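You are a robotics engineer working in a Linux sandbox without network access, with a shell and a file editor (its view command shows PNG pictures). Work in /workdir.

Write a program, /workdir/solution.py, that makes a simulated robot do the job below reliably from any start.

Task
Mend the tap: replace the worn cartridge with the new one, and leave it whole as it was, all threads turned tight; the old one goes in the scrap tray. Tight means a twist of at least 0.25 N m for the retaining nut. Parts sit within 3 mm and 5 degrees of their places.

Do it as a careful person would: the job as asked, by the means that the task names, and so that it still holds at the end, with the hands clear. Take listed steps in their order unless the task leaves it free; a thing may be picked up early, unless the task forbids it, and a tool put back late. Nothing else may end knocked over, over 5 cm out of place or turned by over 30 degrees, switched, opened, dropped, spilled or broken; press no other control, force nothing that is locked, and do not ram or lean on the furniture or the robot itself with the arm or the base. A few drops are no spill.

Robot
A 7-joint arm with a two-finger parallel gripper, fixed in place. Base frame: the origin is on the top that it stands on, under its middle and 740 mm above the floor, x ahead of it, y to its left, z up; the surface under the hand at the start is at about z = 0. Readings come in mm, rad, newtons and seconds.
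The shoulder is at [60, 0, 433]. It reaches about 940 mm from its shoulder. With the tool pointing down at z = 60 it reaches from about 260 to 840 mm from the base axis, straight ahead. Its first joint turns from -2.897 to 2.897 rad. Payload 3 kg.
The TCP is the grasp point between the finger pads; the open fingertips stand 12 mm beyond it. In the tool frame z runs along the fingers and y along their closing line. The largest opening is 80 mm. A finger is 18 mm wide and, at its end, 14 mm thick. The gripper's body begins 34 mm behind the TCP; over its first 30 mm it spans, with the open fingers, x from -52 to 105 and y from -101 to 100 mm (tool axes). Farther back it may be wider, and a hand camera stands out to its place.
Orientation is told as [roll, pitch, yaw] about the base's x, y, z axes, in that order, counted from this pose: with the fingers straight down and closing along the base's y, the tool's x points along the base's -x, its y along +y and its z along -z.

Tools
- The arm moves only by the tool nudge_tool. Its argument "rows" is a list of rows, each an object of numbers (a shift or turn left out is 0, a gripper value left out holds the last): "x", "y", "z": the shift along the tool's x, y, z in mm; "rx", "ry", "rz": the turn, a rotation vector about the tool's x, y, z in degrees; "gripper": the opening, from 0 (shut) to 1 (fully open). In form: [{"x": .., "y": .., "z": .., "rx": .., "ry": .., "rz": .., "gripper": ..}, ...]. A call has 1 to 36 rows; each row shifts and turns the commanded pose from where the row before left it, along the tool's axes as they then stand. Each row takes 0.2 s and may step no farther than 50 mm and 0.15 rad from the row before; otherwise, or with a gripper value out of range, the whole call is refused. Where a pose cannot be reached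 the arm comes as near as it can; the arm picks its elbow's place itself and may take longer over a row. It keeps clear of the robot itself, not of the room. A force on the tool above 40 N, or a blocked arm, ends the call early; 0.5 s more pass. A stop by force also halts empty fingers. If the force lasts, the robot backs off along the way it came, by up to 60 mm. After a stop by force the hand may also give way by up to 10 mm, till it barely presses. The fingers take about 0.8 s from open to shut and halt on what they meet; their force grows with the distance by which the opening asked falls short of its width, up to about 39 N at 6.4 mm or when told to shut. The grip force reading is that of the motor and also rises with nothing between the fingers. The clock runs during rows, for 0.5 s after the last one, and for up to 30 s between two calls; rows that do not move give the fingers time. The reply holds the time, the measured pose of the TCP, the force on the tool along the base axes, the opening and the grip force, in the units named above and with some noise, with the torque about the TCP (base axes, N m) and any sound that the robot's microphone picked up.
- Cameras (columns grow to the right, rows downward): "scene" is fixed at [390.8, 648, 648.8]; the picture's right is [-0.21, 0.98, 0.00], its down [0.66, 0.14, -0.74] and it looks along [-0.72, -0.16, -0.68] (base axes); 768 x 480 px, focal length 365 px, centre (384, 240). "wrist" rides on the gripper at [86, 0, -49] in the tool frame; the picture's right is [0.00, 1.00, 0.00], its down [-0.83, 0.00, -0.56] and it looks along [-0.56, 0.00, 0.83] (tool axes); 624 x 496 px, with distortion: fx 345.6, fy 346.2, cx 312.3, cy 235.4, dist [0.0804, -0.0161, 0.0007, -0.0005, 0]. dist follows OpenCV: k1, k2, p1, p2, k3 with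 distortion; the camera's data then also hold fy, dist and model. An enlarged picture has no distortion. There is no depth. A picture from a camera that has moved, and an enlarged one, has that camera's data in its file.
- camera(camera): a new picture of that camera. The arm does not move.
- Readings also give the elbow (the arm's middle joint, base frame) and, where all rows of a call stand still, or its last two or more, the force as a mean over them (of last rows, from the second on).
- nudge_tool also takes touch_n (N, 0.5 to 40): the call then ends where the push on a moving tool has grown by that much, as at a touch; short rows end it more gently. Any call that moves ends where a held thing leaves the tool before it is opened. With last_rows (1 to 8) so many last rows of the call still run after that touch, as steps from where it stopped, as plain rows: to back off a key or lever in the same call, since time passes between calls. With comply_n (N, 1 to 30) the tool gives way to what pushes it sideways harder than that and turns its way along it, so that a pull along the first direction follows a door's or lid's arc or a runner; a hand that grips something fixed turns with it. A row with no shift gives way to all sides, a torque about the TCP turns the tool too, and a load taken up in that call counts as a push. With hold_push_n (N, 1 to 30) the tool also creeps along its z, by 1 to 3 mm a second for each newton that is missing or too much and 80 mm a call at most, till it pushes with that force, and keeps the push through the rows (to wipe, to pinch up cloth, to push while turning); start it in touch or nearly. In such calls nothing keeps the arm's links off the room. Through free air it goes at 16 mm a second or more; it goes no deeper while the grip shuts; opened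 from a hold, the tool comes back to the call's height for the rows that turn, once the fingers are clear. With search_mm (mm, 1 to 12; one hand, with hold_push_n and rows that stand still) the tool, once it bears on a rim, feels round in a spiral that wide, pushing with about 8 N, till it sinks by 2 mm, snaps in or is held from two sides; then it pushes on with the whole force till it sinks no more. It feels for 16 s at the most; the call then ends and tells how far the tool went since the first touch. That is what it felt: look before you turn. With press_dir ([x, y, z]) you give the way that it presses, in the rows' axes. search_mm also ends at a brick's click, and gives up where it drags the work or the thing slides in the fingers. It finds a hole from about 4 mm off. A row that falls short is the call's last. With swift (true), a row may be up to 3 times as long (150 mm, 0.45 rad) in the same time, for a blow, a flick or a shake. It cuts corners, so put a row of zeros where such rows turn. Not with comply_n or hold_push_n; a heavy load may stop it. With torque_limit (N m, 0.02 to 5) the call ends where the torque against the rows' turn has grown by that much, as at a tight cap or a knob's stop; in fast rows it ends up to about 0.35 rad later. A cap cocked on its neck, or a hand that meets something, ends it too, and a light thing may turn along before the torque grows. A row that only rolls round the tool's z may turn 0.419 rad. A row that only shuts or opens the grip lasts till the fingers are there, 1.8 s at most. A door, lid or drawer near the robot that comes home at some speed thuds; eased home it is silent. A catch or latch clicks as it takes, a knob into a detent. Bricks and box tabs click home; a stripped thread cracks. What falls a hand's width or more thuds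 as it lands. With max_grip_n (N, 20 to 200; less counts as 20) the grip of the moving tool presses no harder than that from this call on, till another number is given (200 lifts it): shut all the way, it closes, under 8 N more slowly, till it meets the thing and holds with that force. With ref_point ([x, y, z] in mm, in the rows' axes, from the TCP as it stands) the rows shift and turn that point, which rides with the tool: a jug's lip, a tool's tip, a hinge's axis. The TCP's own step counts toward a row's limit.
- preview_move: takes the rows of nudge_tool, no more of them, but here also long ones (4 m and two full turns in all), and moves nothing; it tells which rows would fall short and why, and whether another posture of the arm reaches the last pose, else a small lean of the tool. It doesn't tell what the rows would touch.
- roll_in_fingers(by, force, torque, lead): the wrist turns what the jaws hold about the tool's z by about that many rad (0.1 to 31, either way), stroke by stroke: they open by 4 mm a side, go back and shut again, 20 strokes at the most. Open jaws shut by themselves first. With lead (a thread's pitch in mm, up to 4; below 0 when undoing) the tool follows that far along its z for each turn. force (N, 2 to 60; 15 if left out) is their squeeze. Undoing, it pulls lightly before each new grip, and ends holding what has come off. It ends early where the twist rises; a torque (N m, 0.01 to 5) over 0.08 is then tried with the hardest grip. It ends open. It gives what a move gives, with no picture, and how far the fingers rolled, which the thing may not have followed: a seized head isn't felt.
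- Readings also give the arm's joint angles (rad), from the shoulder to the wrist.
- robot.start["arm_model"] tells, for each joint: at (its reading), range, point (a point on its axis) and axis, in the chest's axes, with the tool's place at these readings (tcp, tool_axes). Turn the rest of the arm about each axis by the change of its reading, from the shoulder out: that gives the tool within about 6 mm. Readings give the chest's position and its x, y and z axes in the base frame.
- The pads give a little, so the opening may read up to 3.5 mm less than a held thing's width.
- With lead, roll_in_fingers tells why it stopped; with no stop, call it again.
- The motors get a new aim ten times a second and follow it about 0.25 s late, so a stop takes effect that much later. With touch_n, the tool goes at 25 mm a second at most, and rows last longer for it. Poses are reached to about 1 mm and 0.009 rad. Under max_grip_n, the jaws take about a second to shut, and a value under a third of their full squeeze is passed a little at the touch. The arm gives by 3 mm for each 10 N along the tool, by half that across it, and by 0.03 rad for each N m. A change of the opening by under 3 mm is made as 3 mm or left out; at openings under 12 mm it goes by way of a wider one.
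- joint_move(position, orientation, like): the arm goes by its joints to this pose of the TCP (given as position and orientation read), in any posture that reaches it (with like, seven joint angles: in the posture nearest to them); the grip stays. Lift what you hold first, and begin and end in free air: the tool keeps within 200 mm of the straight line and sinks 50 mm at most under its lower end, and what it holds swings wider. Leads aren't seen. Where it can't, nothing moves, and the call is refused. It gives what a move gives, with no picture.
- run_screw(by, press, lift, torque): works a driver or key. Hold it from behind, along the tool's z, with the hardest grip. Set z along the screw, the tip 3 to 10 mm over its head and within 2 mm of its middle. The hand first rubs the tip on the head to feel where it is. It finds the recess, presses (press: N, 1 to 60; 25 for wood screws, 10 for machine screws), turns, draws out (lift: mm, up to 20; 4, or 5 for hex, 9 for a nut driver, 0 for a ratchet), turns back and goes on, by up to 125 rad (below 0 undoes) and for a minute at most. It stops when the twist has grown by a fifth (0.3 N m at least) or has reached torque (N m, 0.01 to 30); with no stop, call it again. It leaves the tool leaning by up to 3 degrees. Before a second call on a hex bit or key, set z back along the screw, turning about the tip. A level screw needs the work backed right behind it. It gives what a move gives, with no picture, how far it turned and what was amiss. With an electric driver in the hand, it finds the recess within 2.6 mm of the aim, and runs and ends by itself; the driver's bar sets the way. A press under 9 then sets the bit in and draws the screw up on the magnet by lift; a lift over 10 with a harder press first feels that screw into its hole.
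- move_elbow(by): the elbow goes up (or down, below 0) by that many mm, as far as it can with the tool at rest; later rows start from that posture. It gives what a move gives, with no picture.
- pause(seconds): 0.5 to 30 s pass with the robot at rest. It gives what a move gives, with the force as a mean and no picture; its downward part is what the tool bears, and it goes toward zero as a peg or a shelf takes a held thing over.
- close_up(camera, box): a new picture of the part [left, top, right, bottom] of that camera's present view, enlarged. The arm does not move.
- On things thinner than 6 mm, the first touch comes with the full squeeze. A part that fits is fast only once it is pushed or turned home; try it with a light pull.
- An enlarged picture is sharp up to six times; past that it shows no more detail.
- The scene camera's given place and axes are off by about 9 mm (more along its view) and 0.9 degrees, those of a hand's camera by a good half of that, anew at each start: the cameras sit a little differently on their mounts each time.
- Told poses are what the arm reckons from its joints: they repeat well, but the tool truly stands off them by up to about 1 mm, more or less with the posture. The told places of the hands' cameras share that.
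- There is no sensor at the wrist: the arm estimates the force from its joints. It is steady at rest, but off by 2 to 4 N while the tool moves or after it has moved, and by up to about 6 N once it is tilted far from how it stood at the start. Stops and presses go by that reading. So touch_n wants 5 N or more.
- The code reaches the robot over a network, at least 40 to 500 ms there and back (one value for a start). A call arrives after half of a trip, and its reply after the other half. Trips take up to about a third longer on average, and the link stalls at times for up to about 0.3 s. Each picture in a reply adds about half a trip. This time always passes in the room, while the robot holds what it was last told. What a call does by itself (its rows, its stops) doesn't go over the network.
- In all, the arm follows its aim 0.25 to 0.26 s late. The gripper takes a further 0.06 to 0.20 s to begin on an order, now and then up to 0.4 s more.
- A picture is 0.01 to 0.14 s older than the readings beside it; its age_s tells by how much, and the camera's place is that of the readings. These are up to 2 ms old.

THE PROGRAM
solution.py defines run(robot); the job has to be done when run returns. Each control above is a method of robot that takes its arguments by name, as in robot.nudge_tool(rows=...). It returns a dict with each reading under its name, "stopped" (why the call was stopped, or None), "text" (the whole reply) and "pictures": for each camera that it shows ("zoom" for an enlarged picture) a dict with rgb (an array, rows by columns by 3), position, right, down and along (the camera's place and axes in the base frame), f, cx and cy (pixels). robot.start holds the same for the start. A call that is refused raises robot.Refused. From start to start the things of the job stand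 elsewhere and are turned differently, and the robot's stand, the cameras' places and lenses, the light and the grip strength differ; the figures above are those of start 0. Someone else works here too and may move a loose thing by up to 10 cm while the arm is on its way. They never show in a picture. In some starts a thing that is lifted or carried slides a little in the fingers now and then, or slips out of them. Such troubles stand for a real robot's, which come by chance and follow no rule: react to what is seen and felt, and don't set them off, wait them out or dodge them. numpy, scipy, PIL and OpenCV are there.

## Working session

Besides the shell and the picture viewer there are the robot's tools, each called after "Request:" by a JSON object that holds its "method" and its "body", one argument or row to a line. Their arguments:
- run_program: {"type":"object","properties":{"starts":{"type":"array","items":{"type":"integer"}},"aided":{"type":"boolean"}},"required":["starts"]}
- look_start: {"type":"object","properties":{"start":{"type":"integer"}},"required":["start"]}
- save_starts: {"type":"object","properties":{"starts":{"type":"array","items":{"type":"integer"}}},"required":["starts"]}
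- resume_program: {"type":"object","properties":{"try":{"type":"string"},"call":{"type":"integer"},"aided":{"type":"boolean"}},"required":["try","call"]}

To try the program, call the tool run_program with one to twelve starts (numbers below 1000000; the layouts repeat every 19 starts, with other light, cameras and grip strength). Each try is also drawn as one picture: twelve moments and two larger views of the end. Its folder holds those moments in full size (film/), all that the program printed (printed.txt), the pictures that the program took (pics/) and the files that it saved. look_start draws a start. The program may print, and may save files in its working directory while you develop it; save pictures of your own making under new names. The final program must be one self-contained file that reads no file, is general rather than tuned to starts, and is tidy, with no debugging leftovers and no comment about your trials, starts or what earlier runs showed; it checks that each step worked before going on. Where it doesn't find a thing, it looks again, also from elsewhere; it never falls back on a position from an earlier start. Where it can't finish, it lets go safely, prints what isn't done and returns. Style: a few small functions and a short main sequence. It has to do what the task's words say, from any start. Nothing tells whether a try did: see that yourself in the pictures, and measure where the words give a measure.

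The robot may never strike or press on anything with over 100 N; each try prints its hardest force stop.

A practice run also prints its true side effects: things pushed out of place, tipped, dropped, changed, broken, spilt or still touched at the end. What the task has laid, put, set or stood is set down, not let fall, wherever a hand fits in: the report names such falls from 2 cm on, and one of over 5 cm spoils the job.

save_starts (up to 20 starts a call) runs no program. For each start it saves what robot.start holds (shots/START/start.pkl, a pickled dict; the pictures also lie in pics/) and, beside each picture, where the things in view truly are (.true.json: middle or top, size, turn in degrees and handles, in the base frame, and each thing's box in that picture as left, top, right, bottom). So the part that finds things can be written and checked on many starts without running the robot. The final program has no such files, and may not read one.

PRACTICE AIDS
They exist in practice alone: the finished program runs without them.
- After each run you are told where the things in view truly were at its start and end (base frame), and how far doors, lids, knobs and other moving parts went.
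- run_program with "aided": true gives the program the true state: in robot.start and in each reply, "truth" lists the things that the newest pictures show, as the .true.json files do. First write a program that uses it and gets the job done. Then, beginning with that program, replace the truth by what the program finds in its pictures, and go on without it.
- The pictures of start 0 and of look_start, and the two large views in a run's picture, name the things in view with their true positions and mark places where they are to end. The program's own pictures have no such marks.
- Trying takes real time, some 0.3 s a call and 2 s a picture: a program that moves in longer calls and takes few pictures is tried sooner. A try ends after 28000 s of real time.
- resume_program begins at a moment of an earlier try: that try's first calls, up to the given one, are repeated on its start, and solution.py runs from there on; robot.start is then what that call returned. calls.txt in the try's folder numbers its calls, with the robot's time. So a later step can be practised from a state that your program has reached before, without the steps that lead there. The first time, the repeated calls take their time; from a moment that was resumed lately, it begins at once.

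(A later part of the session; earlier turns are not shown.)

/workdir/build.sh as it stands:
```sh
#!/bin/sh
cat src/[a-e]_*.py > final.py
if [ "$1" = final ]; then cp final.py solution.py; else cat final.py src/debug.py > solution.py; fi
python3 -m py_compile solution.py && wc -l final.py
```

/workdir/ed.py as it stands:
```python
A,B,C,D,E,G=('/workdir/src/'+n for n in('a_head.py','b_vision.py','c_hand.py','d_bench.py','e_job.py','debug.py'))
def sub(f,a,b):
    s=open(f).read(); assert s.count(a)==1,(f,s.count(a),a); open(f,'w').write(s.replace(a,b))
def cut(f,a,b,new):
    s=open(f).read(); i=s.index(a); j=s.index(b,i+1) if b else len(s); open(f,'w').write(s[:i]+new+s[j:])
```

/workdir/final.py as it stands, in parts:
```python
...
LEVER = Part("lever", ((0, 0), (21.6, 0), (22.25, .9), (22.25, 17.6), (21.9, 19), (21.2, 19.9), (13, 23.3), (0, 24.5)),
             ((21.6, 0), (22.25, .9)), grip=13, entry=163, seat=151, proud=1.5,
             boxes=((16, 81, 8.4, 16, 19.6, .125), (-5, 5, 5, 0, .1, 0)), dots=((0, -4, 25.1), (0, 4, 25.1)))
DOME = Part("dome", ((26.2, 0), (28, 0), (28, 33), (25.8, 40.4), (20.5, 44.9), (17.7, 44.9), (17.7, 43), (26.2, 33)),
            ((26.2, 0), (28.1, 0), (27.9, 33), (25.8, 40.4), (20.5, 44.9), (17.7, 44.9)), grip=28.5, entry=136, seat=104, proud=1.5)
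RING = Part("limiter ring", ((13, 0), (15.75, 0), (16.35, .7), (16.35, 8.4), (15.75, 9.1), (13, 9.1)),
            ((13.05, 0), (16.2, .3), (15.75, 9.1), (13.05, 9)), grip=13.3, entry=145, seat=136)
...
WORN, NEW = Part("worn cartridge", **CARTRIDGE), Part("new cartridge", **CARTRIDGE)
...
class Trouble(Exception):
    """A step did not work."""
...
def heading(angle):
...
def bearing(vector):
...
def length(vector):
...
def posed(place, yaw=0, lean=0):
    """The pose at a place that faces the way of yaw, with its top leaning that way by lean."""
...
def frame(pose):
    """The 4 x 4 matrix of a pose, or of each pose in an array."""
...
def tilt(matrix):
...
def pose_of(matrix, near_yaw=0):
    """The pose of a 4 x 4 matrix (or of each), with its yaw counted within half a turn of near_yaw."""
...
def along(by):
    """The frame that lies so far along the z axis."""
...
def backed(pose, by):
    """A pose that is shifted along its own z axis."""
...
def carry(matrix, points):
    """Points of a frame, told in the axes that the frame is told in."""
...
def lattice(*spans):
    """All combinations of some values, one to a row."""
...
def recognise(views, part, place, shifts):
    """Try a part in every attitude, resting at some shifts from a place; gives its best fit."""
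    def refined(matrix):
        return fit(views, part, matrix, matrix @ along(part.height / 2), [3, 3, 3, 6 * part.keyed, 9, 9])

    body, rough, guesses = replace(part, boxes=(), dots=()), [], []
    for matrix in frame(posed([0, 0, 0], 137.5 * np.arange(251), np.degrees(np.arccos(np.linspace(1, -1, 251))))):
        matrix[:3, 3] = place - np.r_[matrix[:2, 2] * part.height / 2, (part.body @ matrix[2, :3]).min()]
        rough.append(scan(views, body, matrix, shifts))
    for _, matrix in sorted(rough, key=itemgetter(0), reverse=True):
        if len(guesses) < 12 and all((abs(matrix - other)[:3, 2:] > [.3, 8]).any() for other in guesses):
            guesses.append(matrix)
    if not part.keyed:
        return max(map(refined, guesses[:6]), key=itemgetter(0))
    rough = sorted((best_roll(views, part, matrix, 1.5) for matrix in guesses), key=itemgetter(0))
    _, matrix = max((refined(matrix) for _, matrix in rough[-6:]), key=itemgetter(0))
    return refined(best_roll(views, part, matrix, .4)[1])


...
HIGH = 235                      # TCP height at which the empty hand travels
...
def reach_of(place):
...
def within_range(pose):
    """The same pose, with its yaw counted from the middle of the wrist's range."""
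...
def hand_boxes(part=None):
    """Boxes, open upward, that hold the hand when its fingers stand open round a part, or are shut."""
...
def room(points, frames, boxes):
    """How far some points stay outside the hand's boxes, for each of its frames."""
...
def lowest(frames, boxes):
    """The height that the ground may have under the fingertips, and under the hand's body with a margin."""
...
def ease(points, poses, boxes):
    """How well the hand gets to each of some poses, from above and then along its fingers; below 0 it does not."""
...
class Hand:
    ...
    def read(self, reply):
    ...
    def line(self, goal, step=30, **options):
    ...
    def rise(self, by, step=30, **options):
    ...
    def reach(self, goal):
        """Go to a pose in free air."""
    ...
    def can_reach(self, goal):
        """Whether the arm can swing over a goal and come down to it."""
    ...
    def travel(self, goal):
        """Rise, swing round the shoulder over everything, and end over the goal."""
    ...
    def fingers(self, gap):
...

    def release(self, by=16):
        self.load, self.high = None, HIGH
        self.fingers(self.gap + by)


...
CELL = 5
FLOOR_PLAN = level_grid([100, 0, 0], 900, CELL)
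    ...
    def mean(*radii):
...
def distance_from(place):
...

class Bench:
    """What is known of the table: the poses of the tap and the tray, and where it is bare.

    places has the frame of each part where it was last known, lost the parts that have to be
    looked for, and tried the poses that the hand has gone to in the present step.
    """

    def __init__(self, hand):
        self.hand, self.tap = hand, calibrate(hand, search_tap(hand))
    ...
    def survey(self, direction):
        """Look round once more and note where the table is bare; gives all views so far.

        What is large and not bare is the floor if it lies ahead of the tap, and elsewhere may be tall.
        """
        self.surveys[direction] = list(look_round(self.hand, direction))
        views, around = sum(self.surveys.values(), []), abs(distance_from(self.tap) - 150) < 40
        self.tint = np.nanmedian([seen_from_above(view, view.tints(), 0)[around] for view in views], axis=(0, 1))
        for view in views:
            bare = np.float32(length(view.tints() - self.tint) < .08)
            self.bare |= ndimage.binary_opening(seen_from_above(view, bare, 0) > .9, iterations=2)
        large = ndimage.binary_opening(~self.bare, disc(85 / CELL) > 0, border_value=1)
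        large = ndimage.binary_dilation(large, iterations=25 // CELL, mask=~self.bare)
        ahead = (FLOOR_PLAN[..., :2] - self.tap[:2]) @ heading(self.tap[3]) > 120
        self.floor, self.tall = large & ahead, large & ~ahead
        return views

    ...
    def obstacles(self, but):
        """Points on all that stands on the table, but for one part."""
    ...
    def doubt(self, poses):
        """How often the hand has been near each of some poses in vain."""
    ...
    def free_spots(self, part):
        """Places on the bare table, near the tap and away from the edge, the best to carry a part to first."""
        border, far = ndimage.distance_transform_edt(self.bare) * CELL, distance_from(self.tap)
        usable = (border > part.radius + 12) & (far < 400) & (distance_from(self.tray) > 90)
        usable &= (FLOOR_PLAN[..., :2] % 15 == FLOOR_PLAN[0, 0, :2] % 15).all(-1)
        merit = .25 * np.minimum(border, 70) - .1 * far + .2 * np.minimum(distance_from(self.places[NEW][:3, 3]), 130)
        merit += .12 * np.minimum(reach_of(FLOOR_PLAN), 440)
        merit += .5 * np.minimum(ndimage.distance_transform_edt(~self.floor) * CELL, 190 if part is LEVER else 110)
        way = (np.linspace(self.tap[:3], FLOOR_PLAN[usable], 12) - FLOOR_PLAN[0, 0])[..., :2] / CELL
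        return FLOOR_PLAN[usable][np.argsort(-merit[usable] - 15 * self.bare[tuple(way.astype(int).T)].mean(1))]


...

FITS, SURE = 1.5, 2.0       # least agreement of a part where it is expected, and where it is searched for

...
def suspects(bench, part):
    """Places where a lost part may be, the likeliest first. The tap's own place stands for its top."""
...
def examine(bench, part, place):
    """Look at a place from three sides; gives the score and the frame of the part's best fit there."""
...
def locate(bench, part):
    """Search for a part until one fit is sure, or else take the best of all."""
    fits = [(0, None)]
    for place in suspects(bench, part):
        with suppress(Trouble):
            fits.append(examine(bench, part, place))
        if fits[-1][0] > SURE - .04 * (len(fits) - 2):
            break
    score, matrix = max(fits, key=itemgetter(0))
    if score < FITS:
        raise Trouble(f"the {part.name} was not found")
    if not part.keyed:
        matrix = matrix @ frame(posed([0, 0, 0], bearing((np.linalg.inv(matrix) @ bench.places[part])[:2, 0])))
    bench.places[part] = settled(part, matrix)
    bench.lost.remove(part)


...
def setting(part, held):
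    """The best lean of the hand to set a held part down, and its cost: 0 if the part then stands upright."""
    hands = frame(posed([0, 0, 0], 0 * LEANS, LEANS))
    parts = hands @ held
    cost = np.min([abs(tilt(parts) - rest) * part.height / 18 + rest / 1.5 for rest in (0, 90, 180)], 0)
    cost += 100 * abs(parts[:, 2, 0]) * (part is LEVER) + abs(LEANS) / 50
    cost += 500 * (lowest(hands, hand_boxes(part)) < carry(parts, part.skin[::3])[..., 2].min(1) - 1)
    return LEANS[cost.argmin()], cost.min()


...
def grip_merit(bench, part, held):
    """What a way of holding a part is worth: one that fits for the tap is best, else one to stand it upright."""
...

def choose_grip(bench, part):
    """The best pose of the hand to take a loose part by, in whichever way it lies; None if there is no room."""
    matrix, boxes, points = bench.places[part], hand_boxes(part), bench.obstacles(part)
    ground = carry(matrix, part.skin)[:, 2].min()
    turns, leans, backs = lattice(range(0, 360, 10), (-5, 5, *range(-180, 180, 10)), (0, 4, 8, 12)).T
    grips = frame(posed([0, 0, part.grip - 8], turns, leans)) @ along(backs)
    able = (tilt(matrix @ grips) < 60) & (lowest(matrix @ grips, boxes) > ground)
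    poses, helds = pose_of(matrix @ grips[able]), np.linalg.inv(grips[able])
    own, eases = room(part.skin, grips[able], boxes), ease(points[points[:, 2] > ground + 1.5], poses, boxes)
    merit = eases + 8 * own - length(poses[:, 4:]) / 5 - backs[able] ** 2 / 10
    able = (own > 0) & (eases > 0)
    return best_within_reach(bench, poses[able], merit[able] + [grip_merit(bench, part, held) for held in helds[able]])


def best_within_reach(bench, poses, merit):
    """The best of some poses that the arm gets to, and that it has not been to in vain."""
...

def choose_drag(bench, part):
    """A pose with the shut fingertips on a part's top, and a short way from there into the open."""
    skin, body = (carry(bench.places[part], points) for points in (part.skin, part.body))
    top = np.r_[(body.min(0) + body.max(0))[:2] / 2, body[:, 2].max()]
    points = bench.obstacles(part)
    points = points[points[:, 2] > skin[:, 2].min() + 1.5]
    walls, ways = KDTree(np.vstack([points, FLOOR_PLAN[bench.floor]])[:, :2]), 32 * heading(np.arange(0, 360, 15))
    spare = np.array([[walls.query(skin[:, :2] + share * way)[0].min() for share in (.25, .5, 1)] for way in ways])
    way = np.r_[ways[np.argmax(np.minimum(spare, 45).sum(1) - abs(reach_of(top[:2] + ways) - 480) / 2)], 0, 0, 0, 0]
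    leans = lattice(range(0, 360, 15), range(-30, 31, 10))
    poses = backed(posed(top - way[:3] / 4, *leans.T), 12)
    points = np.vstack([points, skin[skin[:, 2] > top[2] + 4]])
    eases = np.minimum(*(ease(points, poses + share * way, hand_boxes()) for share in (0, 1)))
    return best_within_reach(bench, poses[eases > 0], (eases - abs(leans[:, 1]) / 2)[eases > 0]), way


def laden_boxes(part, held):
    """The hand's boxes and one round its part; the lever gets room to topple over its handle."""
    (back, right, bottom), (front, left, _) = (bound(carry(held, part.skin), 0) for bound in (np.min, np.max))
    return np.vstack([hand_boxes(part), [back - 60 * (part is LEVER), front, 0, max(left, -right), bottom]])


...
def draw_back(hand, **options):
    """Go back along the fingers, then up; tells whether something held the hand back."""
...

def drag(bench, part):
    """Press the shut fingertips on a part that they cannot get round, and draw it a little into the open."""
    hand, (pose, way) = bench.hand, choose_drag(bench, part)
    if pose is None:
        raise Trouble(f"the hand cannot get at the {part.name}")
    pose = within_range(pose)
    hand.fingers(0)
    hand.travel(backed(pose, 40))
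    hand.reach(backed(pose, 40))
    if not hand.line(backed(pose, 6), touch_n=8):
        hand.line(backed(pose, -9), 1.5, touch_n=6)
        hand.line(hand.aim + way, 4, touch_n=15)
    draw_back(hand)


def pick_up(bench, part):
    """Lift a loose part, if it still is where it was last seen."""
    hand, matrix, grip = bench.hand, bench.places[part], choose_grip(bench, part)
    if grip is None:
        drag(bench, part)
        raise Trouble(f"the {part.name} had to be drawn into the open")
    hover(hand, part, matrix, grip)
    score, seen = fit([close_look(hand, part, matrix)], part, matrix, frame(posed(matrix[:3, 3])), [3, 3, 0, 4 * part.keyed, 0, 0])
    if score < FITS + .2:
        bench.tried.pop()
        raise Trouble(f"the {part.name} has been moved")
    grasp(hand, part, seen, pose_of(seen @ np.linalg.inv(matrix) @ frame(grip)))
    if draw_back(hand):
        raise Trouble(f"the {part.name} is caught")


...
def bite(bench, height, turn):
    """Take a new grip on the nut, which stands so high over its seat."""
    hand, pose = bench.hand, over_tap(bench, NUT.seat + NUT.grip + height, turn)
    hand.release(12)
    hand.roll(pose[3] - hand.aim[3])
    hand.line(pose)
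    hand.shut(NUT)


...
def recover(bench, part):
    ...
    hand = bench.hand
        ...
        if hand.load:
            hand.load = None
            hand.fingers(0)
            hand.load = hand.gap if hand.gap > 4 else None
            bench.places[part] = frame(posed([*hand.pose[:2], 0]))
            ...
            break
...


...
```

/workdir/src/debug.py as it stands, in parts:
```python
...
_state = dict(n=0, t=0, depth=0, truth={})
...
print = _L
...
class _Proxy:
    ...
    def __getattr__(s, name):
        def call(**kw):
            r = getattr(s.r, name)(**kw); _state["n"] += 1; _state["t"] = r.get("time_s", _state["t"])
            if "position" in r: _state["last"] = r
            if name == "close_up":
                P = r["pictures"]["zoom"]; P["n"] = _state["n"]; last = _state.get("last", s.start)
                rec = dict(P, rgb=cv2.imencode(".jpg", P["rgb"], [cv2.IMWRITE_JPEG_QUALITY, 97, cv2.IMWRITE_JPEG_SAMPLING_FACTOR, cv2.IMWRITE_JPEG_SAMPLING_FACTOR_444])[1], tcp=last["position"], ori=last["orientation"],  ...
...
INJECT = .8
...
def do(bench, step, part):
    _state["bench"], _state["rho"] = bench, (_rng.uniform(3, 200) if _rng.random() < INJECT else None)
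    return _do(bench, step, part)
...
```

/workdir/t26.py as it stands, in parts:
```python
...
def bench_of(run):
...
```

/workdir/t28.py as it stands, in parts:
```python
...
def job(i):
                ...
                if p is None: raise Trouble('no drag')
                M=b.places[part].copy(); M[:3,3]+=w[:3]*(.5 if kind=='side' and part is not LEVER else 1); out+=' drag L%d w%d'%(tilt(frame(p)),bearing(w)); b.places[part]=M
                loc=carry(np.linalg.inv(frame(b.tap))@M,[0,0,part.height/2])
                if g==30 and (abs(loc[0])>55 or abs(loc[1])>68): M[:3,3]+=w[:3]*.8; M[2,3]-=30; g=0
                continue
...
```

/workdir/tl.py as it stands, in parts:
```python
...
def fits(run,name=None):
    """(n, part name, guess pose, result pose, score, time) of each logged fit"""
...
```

```bash
cd /workdir; python3 - <<'E'
from ed import *
cut(E,"def choose_drag","def laden_boxes",'''def ways_out(bench, skin, points):
    """Straight ways along the ground for a part, the best at getting it away from some points and the table's edge first."""
    ways = np.arange(8, 130, 8)[:, None, None] * heading(np.arange(0, 360, 15))
    spare = KDTree(np.vstack([points, FLOOR_PLAN[bench.floor]])[:, :2]).query(skin[::3, :2] + ways[:, :, None])[0].min(-1)
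    merit = np.minimum(spare, 40) - 2 * np.cumsum(np.maximum(6 - spare, 0), 0) - length(ways) / 10
    merit -= abs(reach_of(skin[0, :2] + ways) - 480) / 15
    return posed(np.pad(ways.reshape(-1, 2), ((0, 0), (0, 1)))[np.argsort(-merit.ravel())], np.zeros(merit.size))


def choose_drag(bench, part):
    """A pose with the shut fingertips on a part's top, and the way from there into the open."""
    skin, body = (carry(bench.places[part], points) for points in (part.skin, part.body))
    top, points = np.r_[(body.min(0) + body.max(0))[:2] / 2, body[:, 2].max()], bench.obstacles(part)
    points = points[points[:, 2] > skin[:, 2].min() + 1.5]
    poses = backed(posed(top, *lattice(range(0, 360, 15), range(-30, 31, 10)).T), 12)
    poses = poses[ease(np.vstack([points, skin[skin[:, 2] > top[2] + 4]]), poses, hand_boxes()) > -2]
    for way in ways_out(bench, skin, points)[:100 * len(poses):3]:
        eases = np.minimum(*(ease(points, poses + way / share, hand_boxes()) for share in (1, 2)))
        pose = best_within_reach(bench, poses[eases > -2], (eases - length(poses[:, 4:]) / 2)[eases > -2])
        if pose is not None:
            return within_range(pose), way
    raise Trouble(f"the hand cannot get at the {part.name}")


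''')
cut(E,"def drag(","def pick_up",'''def drag(bench, part):
    """Press the shut fingertips on a part that they cannot get round, and draw it into the open."""
    hand, (pose, way) = bench.hand, choose_drag(bench, part)
    hand.fingers(0)
    hand.travel(backed(pose, 40))
    hand.reach(backed(pose, 40))
    if not hand.line(backed(pose, 8), touch_n=8):
        hand.line(backed(pose, -9), 1.5, touch_n=6)
        hand.rise(-2.5)
        hand.line(hand.aim + way, 4, touch_n=20)
    draw_back(hand)


''')
sub(E,"        bench.tried.pop()\n","")
sub(E,'''    cost = np.min([abs(tilt(parts) - rest) * part.height / 18 + rest / 1.5 for rest in (0, 90, 180)], 0)
''','''    cost = np.min([abs(tilt(parts) - rest) * (4 if rest == 90 else part.height / 18) + rest / 1.5 for rest in (0, 90, 180)], 0)
''')
sub(E,'''FITS, SURE = 1.5, 2.0       # least agreement of a part where it is expected, and where it is searched for''',
'''FITS, SURE = 1.5, 2.3       # least agreement of a part where it is expected, and where it is searched for''')
cut(E,"    fits = [(0, None)]\n","    if not part.keyed:\n        matrix = matrix @",'''    fits, sure = [(0, None)], SURE - .3 * part.keyed
    for place in suspects(bench, part):
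        with suppress(Trouble):
            fits.append(examine(bench, part, place))
        if fits[-1][0] > sure:
            break
    score, matrix = max(fits, key=itemgetter(0))
    if score < sure - .3:
        raise Trouble(f"the {part.name} was not found")
''')
sub(E,"    hand.release(12)\n","    hand.load = None\n    hand.fingers(hand.gap + 12)\n")
sub(C,'''    def release(self, by=16):
        self.load, self.high = None, HIGH
        self.fingers(self.gap + by)''','''    def release(self):
        self.load, self.high = None, HIGH
        self.fingers(self.gap + 16)''')
sub(D,'''        border, far = ndimage.distance_transform_edt(self.bare) * CELL, distance_from(self.tap)
        usable = (border > part.radius + 12) & (far < 400) & (distance_from(self.tray) > 90)
''','''        border, edge = (ndimage.distance_transform_edt(area) * CELL for area in (self.bare, ~self.floor))
        far = distance_from(self.tap)
        usable = (border > part.radius + 12) & (edge > 85) & (far < 450) & (distance_from(self.tray) > 90)
''')
sub(D,'''        merit += .12 * np.minimum(reach_of(FLOOR_PLAN), 440)
        merit += .5 * np.minimum(ndimage.distance_transform_edt(~self.floor) * CELL, 190 if part is LEVER else 110)
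''','''        merit += .12 * np.minimum(reach_of(FLOOR_PLAN), 440) + .5 * np.minimum(edge, 190 if part is LEVER else 110)
''')
s=open('t28.py').read()
s=s.replace("M[:3,3]+=w[:3]*(.5 if kind=='side' and part is not LEVER else 1); out+=' drag L%d w%d'%(tilt(frame(p)),bearing(w))","""u=w[:2]/length(w); ax=M[:2,2]
                if kind=='side' and part is not LEVER:
                    al=(w[:2]@ax)*ax; ac=w[:2]-al; k=min(1,32/max(length(ac),1e-3)); M[:2,3]+=k*(al+ac/2)
                else: M[:3,3]+=w[:3]
                out+=' drag L%d w%d/%d'%(tilt(frame(p)),bearing(w),length(w))""").replace("M=b.places[part].copy(); u=","M=b.places[part].copy(); u=").replace("M[:3,3]+=w[:3]*.8;","M[:2,3]+=25*u;")
open('t28.py','w').write(s)
E
export OMP_NUM_THREADS=1; cat > t43.py <<'E'
from t26 import *
b=bench_of('036_start7'); b.places[LEVER]=frame([610,345,0,5,0,0]); b.places[DOME]=frame([535,150,0,0,0,0]); b.places[RING]=frame([478.67,175.13,0,180,0,0])
for k in range(4):
    t0=time.time(); g=choose_grip(b,RING); print(g)
    if g is not None: break
    p,w=choose_drag(b,RING); print(p,w,time.time()-t0); b.places[RING][:3,3]+=w[:3]
E
python3 t43.py; timeout 550 python3 t28.py $(grep -v ^OK tmp/t28.txt | cut -d' ' -f2) | cut -c1-190
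```

```text
None
[478.67 175.13  21.1  195.     0.    -0.  ] [-0. -8.  0.  0.  0.  0.] 0.40280842781066895
None
[480.14 168.6   20.92  45.    -7.07   7.07] [6.93 4.   0.   0.   0.   0.  ] 0.4310569763183594
None
[486.66 175.09  20.38  75.   -19.32   5.18] [-6.93 -4.    0.    0.    0.    0.  ] 0.4182734489440918
None
[478.67 167.13  21.1  195.     0.    -0.  ] [6.93 4.   0.   0.   0.   0.  ] 0.4225962162017822
OK 2 4 lever side d103 g0 r468: drag L9 w-30/48 grip L14 a79 put t89 d277 grip L10 a79 put t27 d292 grip L0 a0 8s
OK 3 4 lever 119 d63 g30 r322: drag L19 w-165/32 grip L8 a120 put t90 d277 grip L9 a80 put t27 d292 grip L0 a0 8s
OK 8 15 g nut up d117 g0 r751: drag L0 w75/8 drag L0 w75/8 drag L0 w180/8 drag L0 w165/8 drag L0 w-45/8 drag L0 w90/8 drag L9 w105/8 grip L4 a4 6s
OK 15 7 lever down d112 g0 r263: grip L6 a169 put t180 d317 grip L29 a150 put t95 d305 grip L9 a80 put t28 d354 grip L0 a0 22s
LOOP 27 19 ridge side d106 g0 r453: drag L0 w-45/16 drag L9 w-45/8 drag L19 w-14/80 drag L29 w-14/48 drag L19 w29/24 drag L19 w14/8 drag L19 w45/8 drag L19 w-75/8 drag L19 w105/8
OK 29 7 lever down d143 g0 r207: grip L18 a160 put t180 d336 grip L30 a150 put t94 d346 grip L9 a79 put t27 d354 grip L0 a0 25s
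OK 31 1 lever 119 d58 g30 r340: drag L19 w-90/40 grip L17 a120 put t90 d362 grip L9 a80 put t25 d184 grip L0 a0 25s
OK 37 23 g nut down d174 g4 r516: drag L0 w150/32 grip L0 a180 put t180 d350 grip L29 a149 put t94 d340 grip L30 a59 put t5 d178 grip L0 a0 21s
OK 38 25 g nut side d122 g0 r217: drag L19 w75/80 drag L19 w75/56 drag L19 w75/24 grip L20 a110 put t90 d336 grip L31 a59 put t5 d317 grip L0 a0 13s
OK 40 1 ridge side d180 g0 r524: grip L30 a59 put t4 d173 grip L0 a0 5s
OK 46 34 dome up d227 g0 r840: drag L29 w-120/8 grip L29 a30 put t0 d141 grip L0 a0 5s
OK 58 34 lever side d209 g0 r851: drag L30 w-45/40 grip L27 a110 put t90 d161 grip L40 a49 put t3 d205 grip L4 a5 13s
OK 66 7 g nut side d180 g0 r520: grip L16 a90 put t34 d332 grip L0 a0 5s
OK 73 4 lever 119 d56 g30 r338: drag L19 w90/40 grip L0 a119 put t90 d264 grip L9 a89 put t89 d205 grip L9 a79 put t27 d292 grip L0 a0 12s
OK 82 15 ridge side d65 g30 r631: drag L19 w-120/40 grip L20 a69 put t14 d226 grip L0 a0 6s
LOOP 83 17 ridge side d53 g30 r340: drag L0 w-135/32 drag L0 w-149/16 drag L0 w-165/8 drag L9 w-135/16 drag L9 w-149/8 drag L9 w-149/8 drag L9 w-165/8 drag L9 w-149/8 drag L9 w29/8
OK 86 7 lever side d116 g0 r344: drag L9 w-90/24 grip L20 a90 put t90 d336 grip L14 a80 put t27 d354 grip L0 a0 3s
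OK 88 34 dome up d182 g4 r466: drag L0 w180/24 grip L0 a0 2s
OK 93 7 g nut down d150 g0 r241: grip L10 a170 put t180 d332 grip L30 a150 put t94 d380 grip L31 a59 put t4 d312 grip L0 a0 10s
OK 98 29 lever up d61 g30 r273: drag L19 w-165/48 grip L0 a0 1s
OK 100 17 lever side d179 g0 r569: drag L0 w119/40 grip L22 a80 put t25 d300 grip L0 a0 4s
FAIL 101 29 lever 119 d234 g0 r198: the hand canno
OK 111 33 ridge side d122 g0 r433: drag L19 w-45/40 grip L50 a140 put t89 d368 grip L30 a59 put t4 d191 grip L0 a0 10s
OK 116 25 dome up d215 g0 r496: grip L0 a0 1s
OK 120 29 g nut up d56 g30 r284: grip L20 a19 put t0 d298 grip L0 a0 3s
OK 125 32 ridge side d197 g0 r324: grip L31 a59 put t4 d222 grip L0 a0 5s
OK 131 33 dome down d162 g0 r184: drag L19 w0/8 grip L30 a150 put t95 d239 grip L22 a69 put t14 d347 grip L0 a0 10s
OK 136 8 g nut side d58 g30 r454: drag L19 w45/32 drag L9 w45/16 grip L22 a80 put t24 d247 grip L0 a0 3s
```

```bash
cd /workdir; python3 - <<'E'
from ed import *
cut(E,"def choose_grip","def laden_boxes",'''def grips_for(part, matrix, points):
    """The poses of the hand that get round a part among some points, and how well each does."""
    boxes, ground = hand_boxes(part), carry(matrix, part.skin)[:, 2].min()
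    turns, leans, backs = lattice(range(0, 360, 10), (-5, 5, *range(-180, 180, 10)), (0, 4, 8, 12)).T
    grips = frame(posed([0, 0, part.grip - 8], turns, leans)) @ along(backs)
    able = (tilt(matrix @ grips) < 60) & (lowest(matrix @ grips, boxes) > ground)
    poses, own = pose_of(matrix @ grips[able]), room(part.skin, grips[able], boxes)
    eases = ease(points[points[:, 2] > ground + 1.5], poses, boxes)
    merit, able = eases + 8 * own - length(poses[:, 4:]) / 5 - backs[able] ** 2 / 10, (own > 0) & (eases > 0)
    return poses[able], merit[able]


def best_within_reach(bench, poses, merit):
    """The best of some poses that the arm gets to, and that it has not been to in vain; or None."""
    for _ in range(min(len(merit), 30)):
        bench.tried.append(poses[np.argmax(merit - 45 * bench.doubt(poses))])
        if bench.hand.can_reach(bench.tried[-1]):
            return bench.tried[-1]
    return None


def choose_grip(bench, part):
    """The best pose of the hand to take a loose part by, in whichever way it lies."""
    matrix = bench.places[part]
    poses, merit = grips_for(part, matrix, bench.obstacles(part))
    return best_within_reach(bench, poses, merit + [grip_merit(bench, part, np.linalg.inv(frame(pose)) @ matrix) for pose in poses])


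def choose_drag(bench, part):
    """A pose with the shut fingertips on a part's top, and the shortest free way to where it can be gripped."""
    matrix, points = bench.places[part], bench.obstacles(part)
    skin, body = carry(matrix, part.skin), carry(matrix, part.body)
    top, points = np.r_[(body.min(0) + body.max(0))[:2] / 2, body[:, 2].max()], points[points[:, 2] > skin[:, 2].min() + 1.5]
    poses = backed(posed(top, *lattice(range(0, 360, 15), range(-30, 31, 10)).T), 12)
    poses = poses[ease(np.vstack([points, skin[skin[:, 2] > top[2] + 4]]), poses, hand_boxes()) > -2]
    for far, angle in product((24, 40, 64, 96, 136), range(0, 360, 15) if len(poses) else ()):
        way = np.linspace(12, far, 12)[:, None] * np.r_[heading(angle), 0, 0, 0, 0]
        free = KDTree(points[:, :2]).query(skin[:, :2] + way[:, None, :2])[0].min() > 3
        if free and read_off(bench.edge, top + way[-1, :3]) > 60 and len(grips_for(part, frame(way[-3]) @ matrix, points)[0]):
            eases = np.minimum(*(ease(points, poses + shift, hand_boxes()) for shift in way[5::6]))
            pose = best_within_reach(bench, poses[eases > -2], (eases - length(poses[:, 4:]) / 2)[eases > -2])
            if pose is not None:
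                return within_range(pose), way[-1]
    raise Trouble(f"the hand cannot get at the {part.name}")


''')
sub(D,'''class Bench:''','''def read_off(plan, places):
    """What a map on the floor plan holds at some places."""
    cells = np.clip((places - FLOOR_PLAN[0, 0])[..., :2] / CELL, 0, len(plan) - 1).astype(int)
    return plan[cells[..., 0], cells[..., 1]]


class Bench:''')
sub(D,"        self.floor, self.tall = large & ahead, large & ~ahead\n","        self.edge, self.tall = ndimage.distance_transform_edt(~(large & ahead)) * CELL, large & ~ahead\n")
sub(D,"What is large and not bare is the floor if it lies ahead of the tap, and elsewhere may be tall.","What is large and not bare lies past the table's edge if it is ahead of the tap, and elsewhere may be tall.")
cut(D,"        border, edge = (",None,'''        border, far = ndimage.distance_transform_edt(self.bare) * CELL, distance_from(self.tap)
        usable = (border > part.radius + 12) & (self.edge > 85) & (far < 450) & (distance_from(self.tray) > 90)
        usable &= (FLOOR_PLAN[..., :2] % 15 == FLOOR_PLAN[0, 0, :2] % 15).all(-1)
        merit = .25 * np.minimum(border, 70) - .1 * far + .2 * np.minimum(distance_from(self.places[NEW][:3, 3]), 130)
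        merit += .12 * np.minimum(reach_of(FLOOR_PLAN), 440) + .5 * np.minimum(self.edge, 190 if part is LEVER else 110)
        way = np.linspace(self.tap[:3], FLOOR_PLAN[usable], 12)
        return FLOOR_PLAN[usable][np.argsort(-merit[usable] - 15 * read_off(self.bare, way).mean(0))]
''')
E
export OMP_NUM_THREADS=1; python3 t43.py; timeout 550 python3 t28.py 2 3 8 27 31 37 38 46 58 73 82 83 86 88 98 100 111 131 136 | cut -c1-190
```

```text
None
[478.67 175.13  21.1  210.     0.    -0.  ] [ -0. -24.   0.   0.   0.   0.] 0.4021718502044678
[ 479.58  151.65   17.25 -150.     -2.5     4.33]
OK 2 4 lever side d103 g0 r468: drag L9 w0/24 grip L20 a90 put t90 d232 grip L14 a79 put t27 d292 grip L0 a0 3s
OK 3 4 lever 119 d63 g30 r322: drag L19 w44/24 grip L34 a119 put t90 d249 grip L22 a80 put t25 d307 grip L0 a0 7s
FAIL 8 15 g nut up d117 g0 r751: the hand canno
FAIL 27 19 ridge side d106 g0 r453: drag L9 w-45/23 the hand canno
OK 31 1 lever 119 d58 g30 r340: drag L19 w165/39 grip L17 a120 put t90 d362 grip L9 a80 put t25 d184 grip L0 a0 17s
OK 37 23 g nut down d174 g4 r516: drag L0 w105/24 grip L0 a180 put t180 d350 grip L29 a150 put t95 d340 grip L30 a59 put t5 d178 grip L0 a0 14s
OK 38 25 g nut side d122 g0 r217: drag L19 w75/24 drag L9 w29/24 grip L12 a90 put t90 d303 grip L29 a60 put t6 d317 grip L0 a0 8s
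OK 46 34 dome up d227 g0 r840: drag L30 w180/24 grip L29 a30 put t0 d141 grip L0 a0 9s
OK 58 34 lever side d209 g0 r851: drag L30 w-59/24 grip L27 a110 put t90 d161 grip L40 a49 put t3 d205 grip L4 a5 8s
OK 73 4 lever 119 d56 g30 r338: drag L19 w29/24 grip L26 a99 put t89 d247 grip L30 a59 put t11 d307 grip L0 a0 5s
LOOP 82 15 ridge side d65 g30 r631: drag L9 w150/24 drag L19 w165/24 drag L19 w135/24 drag L19 w165/24 drag L9 w150/24 drag L0 w-149/24 grip L24 a89 put t89 d172 grip L9 a80 put t90 d142 gri
FAIL 83 17 ridge side d53 g30 r340: drag L9 w150/40 the hand canno
OK 86 7 lever side d116 g0 r344: drag L19 w180/24 grip L22 a80 put t90 d341 grip L14 a79 put t27 d326 grip L0 a0 3s
OK 88 34 dome up d182 g4 r466: drag L0 w135/24 grip L0 a0 2s
OK 98 29 lever up d61 g30 r273: drag L19 w180/64 grip L0 a0 5s
OK 100 17 lever side d179 g0 r569: drag L0 w14/24 grip L50 a39 put t9 d258 grip L0 a0 2s
OK 111 33 ridge side d122 g0 r433: drag L19 w0/24 grip L51 a140 put t90 d368 grip L31 a60 put t4 d208 grip L0 a0 9s
OK 131 33 dome down d162 g0 r184: drag L19 w0/24 grip L19 a159 put t179 d319 grip L29 a149 put t95 d239 grip L22 a70 put t15 d347 grip L0 a0 13s
OK 136 8 g nut side d58 g30 r454: drag L19 w0/24 drag L0 w0/24 grip L20 a90 put t34 d247 grip L0 a0 3s
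```

```bash
cd /workdir; python3 - <<'E'
from ed import *
sub(G,'''    _state["bench"], _state["rho"] = bench,''','''    _state["t_do"] = _state["t"]
    _state["bench"], _state["rho"] = bench,''')
sub(G,'''            if "position" in r: _state["last"] = r
''','''            if "position" in r: _state["last"] = r
            if _state["t"] - _state.get("t_do", 0) > 800: raise RuntimeError("step takes too long")
''')
sub(G,'''        def call(**kw):''','''        def call(**kw):''')
E
./build.sh
```

```text
1326 final.py
```

Request:
{"method": "run_program", "body": {
  "starts": [10,15,14,2],
  "aided": true
}}

```text
start 10: the program ran to its end; ended at 1387 s after 672 calls; force stops 0; side effects: none; picture: runs/037_start10/film.png
truly, at the start (base frame, mm): new cartridge middle [293.0, -473.0, 37.0], turned 16.0 degrees; cover dome middle [209.0, -300.0, 126.0], turned -45.0 degrees; mixer lever middle [188.0, -321.0, 167.0], turned -45.0 degrees; scrap tray top [475.0, -407.0, 4.0], turned -129.0 degrees
truly, at the end (base frame, mm): new cartridge middle [293.0, -473.0, 37.0], turned 16.0 degrees; limiter ring middle [384.0, -556.0, 5.0], turned 148.0 degrees; retaining nut middle [362.0, -317.0, 14.0], turned -134.0 degrees; cover dome middle [466.0, -290.0, 22.0], turned -149.0 degrees; mixer lever middle [325.0, -248.0, 15.0], turned -99.0 degrees; worn cartridge middle [208.0, -301.0, 129.0], turned -45.0 degrees; scrap tray top [475.0, -407.0, 4.0], turned -129.0 degrees; tap leaflet middle [474.0, -109.0, 133.0], turned -50.0 degrees; scrap tray middle [475.0, -407.0, 14.0], turned -129.0 degrees
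69 INJECT lever [-59. 100. 193.]
70 Trying again, as a part slipped out of the fingers.
143 Trying again, as the lever did not meet the ground where it should.
303 Trying again, as the lever did not meet the ground where it should.
421 Trying again, as the lever had to be drawn into the open.
472 Trying again, as the lever had to be drawn into the open.
517 Trying again, as the lever had to be drawn into the open.
635 INJECT limiter ring [ 23.  99. 193.]
636 Trying again, as a part slipped out of the fingers.
809 Trying again, as a part slipped out of the fingers.
862 INJECT retaining nut [146. 100. 235.]
864 Trying again, as a part slipped out of the fingers.
969 Trying again, as the hand cannot get at the retaining nut.
996 Trying again, as the hand cannot get at the retaining nut.
1026 Trying again, as the hand cannot get at the retaining nut.
1056 Trying again, as the hand cannot get at the retaining nut.
1086 Trying again, as the hand cannot get at the retaining nut.
1117 Trying again, as the hand cannot get at the retaining nut.
1146 Trying again, as the hand cannot get at the retaining nut.
1177 Trying again, as the hand cannot get at the retaining nut.
1208 Trying again, as the hand cannot get at the retaining nut.
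1239 Trying again, as the hand cannot get at the retaining nut.
1270 Trying again, as the hand cannot get at the retaining nut.
1305 Trying again, as the hand cannot get at the retaining nut.
1340 Trying again, as the hand cannot get at the retaining nut.
1374 Trying again, as the hand cannot get at the retaining nut.
1386 Stopped, as the hand cannot get at the retaining nut. Not done: park the retaining nut, scrap the worn cartridge, refit the new cartridge, refit the retaining nut, refit the limiter ring, refit the dome, refit the lever
returned

start 15: the program ran to its end; ended at 975 s after 433 calls; force stops 0; side effects: tap nut on the floor; picture: runs/037_start15/film.png
truly, at the start (base frame, mm): new cartridge middle [48.0, 361.0, 37.0], turned -103.0 degrees; cover dome middle [301.0, 604.0, 126.0], turned -135.0 degrees; mixer lever middle [280.0, 625.0, 167.0], turned -135.0 degrees; scrap tray top [197.0, 444.0, 4.0], turned 145.0 degrees; tap leaflet middle [479.0, 269.0, 133.0], turned -139.0 degrees; scrap tray middle [197.0, 444.0, 14.0], turned 145.0 degrees
truly, at the end (base frame, mm): new cartridge middle [48.0, 361.0, 37.0], turned -103.0 degrees; limiter ring middle [445.0, 555.0, 5.0], turned -128.0 degrees; cover dome middle [143.0, 602.0, 22.0], turned -169.0 degrees; mixer lever middle [368.0, 464.0, 15.0], turned 1.0 degrees; worn cartridge middle [300.0, 605.0, 129.0], turned -135.0 degrees; scrap tray top [197.0, 444.0, 4.0], turned 145.0 degrees; scrap tray middle [197.0, 444.0, 14.0], turned 145.0 degrees; tap leaflet middle [479.0, 269.0, 133.0], turned -139.0 degrees
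82 INJECT lever [ -7.  -3. 193.]
84 Trying again, as a part slipped out of the fingers.
168 INJECT dome [-56. -32. 208.]
169 Trying again, as a part slipped out of the fingers.
469 INJECT retaining nut [-27.  -3. 205.]
471 Trying again, as a part slipped out of the fingers.
973 Stopped, as the retaining nut was not found. Not done: park the retaining nut, scrap the worn cartridge, refit the new cartridge, refit the retaining nut, refit the limiter ring, refit the dome, refit the lever
returned

start 14: the program ran to its end; ended at 2271 s after 1126 calls; force stops 0; side effects: tap cartridge was dropped, not set down; tap lever was dropped, not set down; tap nut was dropped, not set down; picture: runs/037_start14/film.png
truly, at the start (base frame, mm): new cartridge middle [377.0, 404.0, 37.0], turned -35.0 degrees; cover dome middle [371.0, 139.0, 126.0], turned 45.0 degrees; mixer lever middle [392.0, 117.0, 167.0], turned 45.0 degrees; scrap tray top [540.0, 234.0, 4.0], turned -68.0 degrees; tap leaflet middle [216.0, 465.0, 133.0], turned 45.0 degrees
truly, at the end (base frame, mm): new cartridge middle [372.0, 138.0, 129.0], turned 44.0 degrees; limiter ring middle [371.0, 139.0, 140.0], turned 160.0 degrees; retaining nut middle [371.0, 139.0, 122.0], turned -12.0 degrees; cover dome middle [371.0, 139.0, 126.0], turned 147.0 degrees; mixer lever middle [457.0, 114.0, 18.0], turned 79.0 degrees; worn cartridge middle [539.0, 233.0, 41.0], turned -9.0 degrees; scrap tray top [540.0, 234.0, 4.0], turned -68.0 degrees; scrap tray middle [540.0, 234.0, 14.0], turned -68.0 degrees; tap leaflet middle [216.0, 465.0, 133.0], turned 45.0 degrees
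72 INJECT lever [-119.   84.  193.]
74 Trying again, as a part slipped out of the fingers.
153 INJECT dome [-21.  12. 209.]
155 Trying again, as a part slipped out of the fingers.
289 Trying again, as the dome had to be drawn into the open.
335 Trying again, as the dome had to be drawn into the open.
381 Trying again, as the dome had to be drawn into the open.
427 Trying again, as the dome had to be drawn into the open.
469 Trying again, as the dome had to be drawn into the open.
520 Trying again, as the dome had to be drawn into the open.
609 INJECT limiter ring [-59.  97. 193.]
610 Trying again, as a part slipped out of the fingers.
766 INJECT retaining nut [-41.  73. 206.]
768 Trying again, as a part slipped out of the fingers.
962 INJECT new cartridge [-91. 128. 222.]
963 Trying again, as a part slipped out of the fingers.
1080 Trying again, as the retaining nut does not lie right in the fingers.
1341 INJECT dome [-91.  35. 209.]
1342 Trying again, as a part slipped out of the fingers.
1479 INJECT lever [ -1.  17. 193.]
1480 Trying again, as a part slipped out of the fingers.
1955 Trying again, as the hand cannot get at the lever.
FAILED RuntimeError('step takes too long') lever

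start 2: the program ran to its end; ended at 1846 s after 886 calls; force stops 0; side effects: tap dome on the floor; picture: runs/037_start2/film.png
truly, at the start (base frame, mm): new cartridge middle [668.0, -182.0, 37.0], turned -41.0 degrees; cover dome middle [360.0, -264.0, 126.0], turned 0.0 degrees; mixer lever middle [360.0, -294.0, 167.0], turned 0.0 degrees; scrap tray top [529.0, -261.0, 4.0], turned -114.0 degrees; scrap tray middle [529.0, -261.0, 14.0], turned -114.0 degrees; tap leaflet middle [471.0, 104.0, 133.0], turned 2.0 degrees
truly, at the end (base frame, mm): new cartridge middle [360.0, -265.0, 129.0], turned -1.0 degrees; limiter ring middle [360.0, -264.0, 140.0], turned 119.0 degrees; retaining nut middle [360.0, -264.0, 122.0], turned 55.0 degrees; mixer lever middle [433.0, -127.0, 15.0], turned -76.0 degrees; worn cartridge middle [532.0, -261.0, 41.0], turned -40.0 degrees; scrap tray top [530.0, -261.0, 4.0], turned -113.0 degrees; scrap tray middle [530.0, -261.0, 14.0], turned -113.0 degrees; tap leaflet middle [471.0, 104.0, 133.0], turned 2.0 degrees
102 INJECT dome [ 91. -84. 208.]
104 Trying again, as a part slipped out of the fingers.
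183 INJECT limiter ring [-58.  73. 193.]
184 Trying again, as a part slipped out of the fingers.
354 INJECT retaining nut [  4.   5. 206.]
356 Trying again, as a part slipped out of the fingers.
579 INJECT worn cartridge [  7.  43. 248.]
580 Trying again, as a part slipped out of the fingers.
623 Trying again, as the worn cartridge has been moved.
757 INJECT new cartridge [  1.  29. 223.]
758 Trying again, as a part slipped out of the fingers.
874 Trying again, as the new cartridge does not lie right in the fingers.
947 Trying again, as the new cartridge does not lie right in the fingers.
1073 INJECT retaining nut [  7.   7. 206.]
1074 Trying again, as a part slipped out of the fingers.
1304 INJECT dome [ 43. -44. 208.]
1305 Trying again, as a part slipped out of the fingers.
1845 Stopped, as the dome was not found. Not done: refit the dome, refit the lever
returned
```

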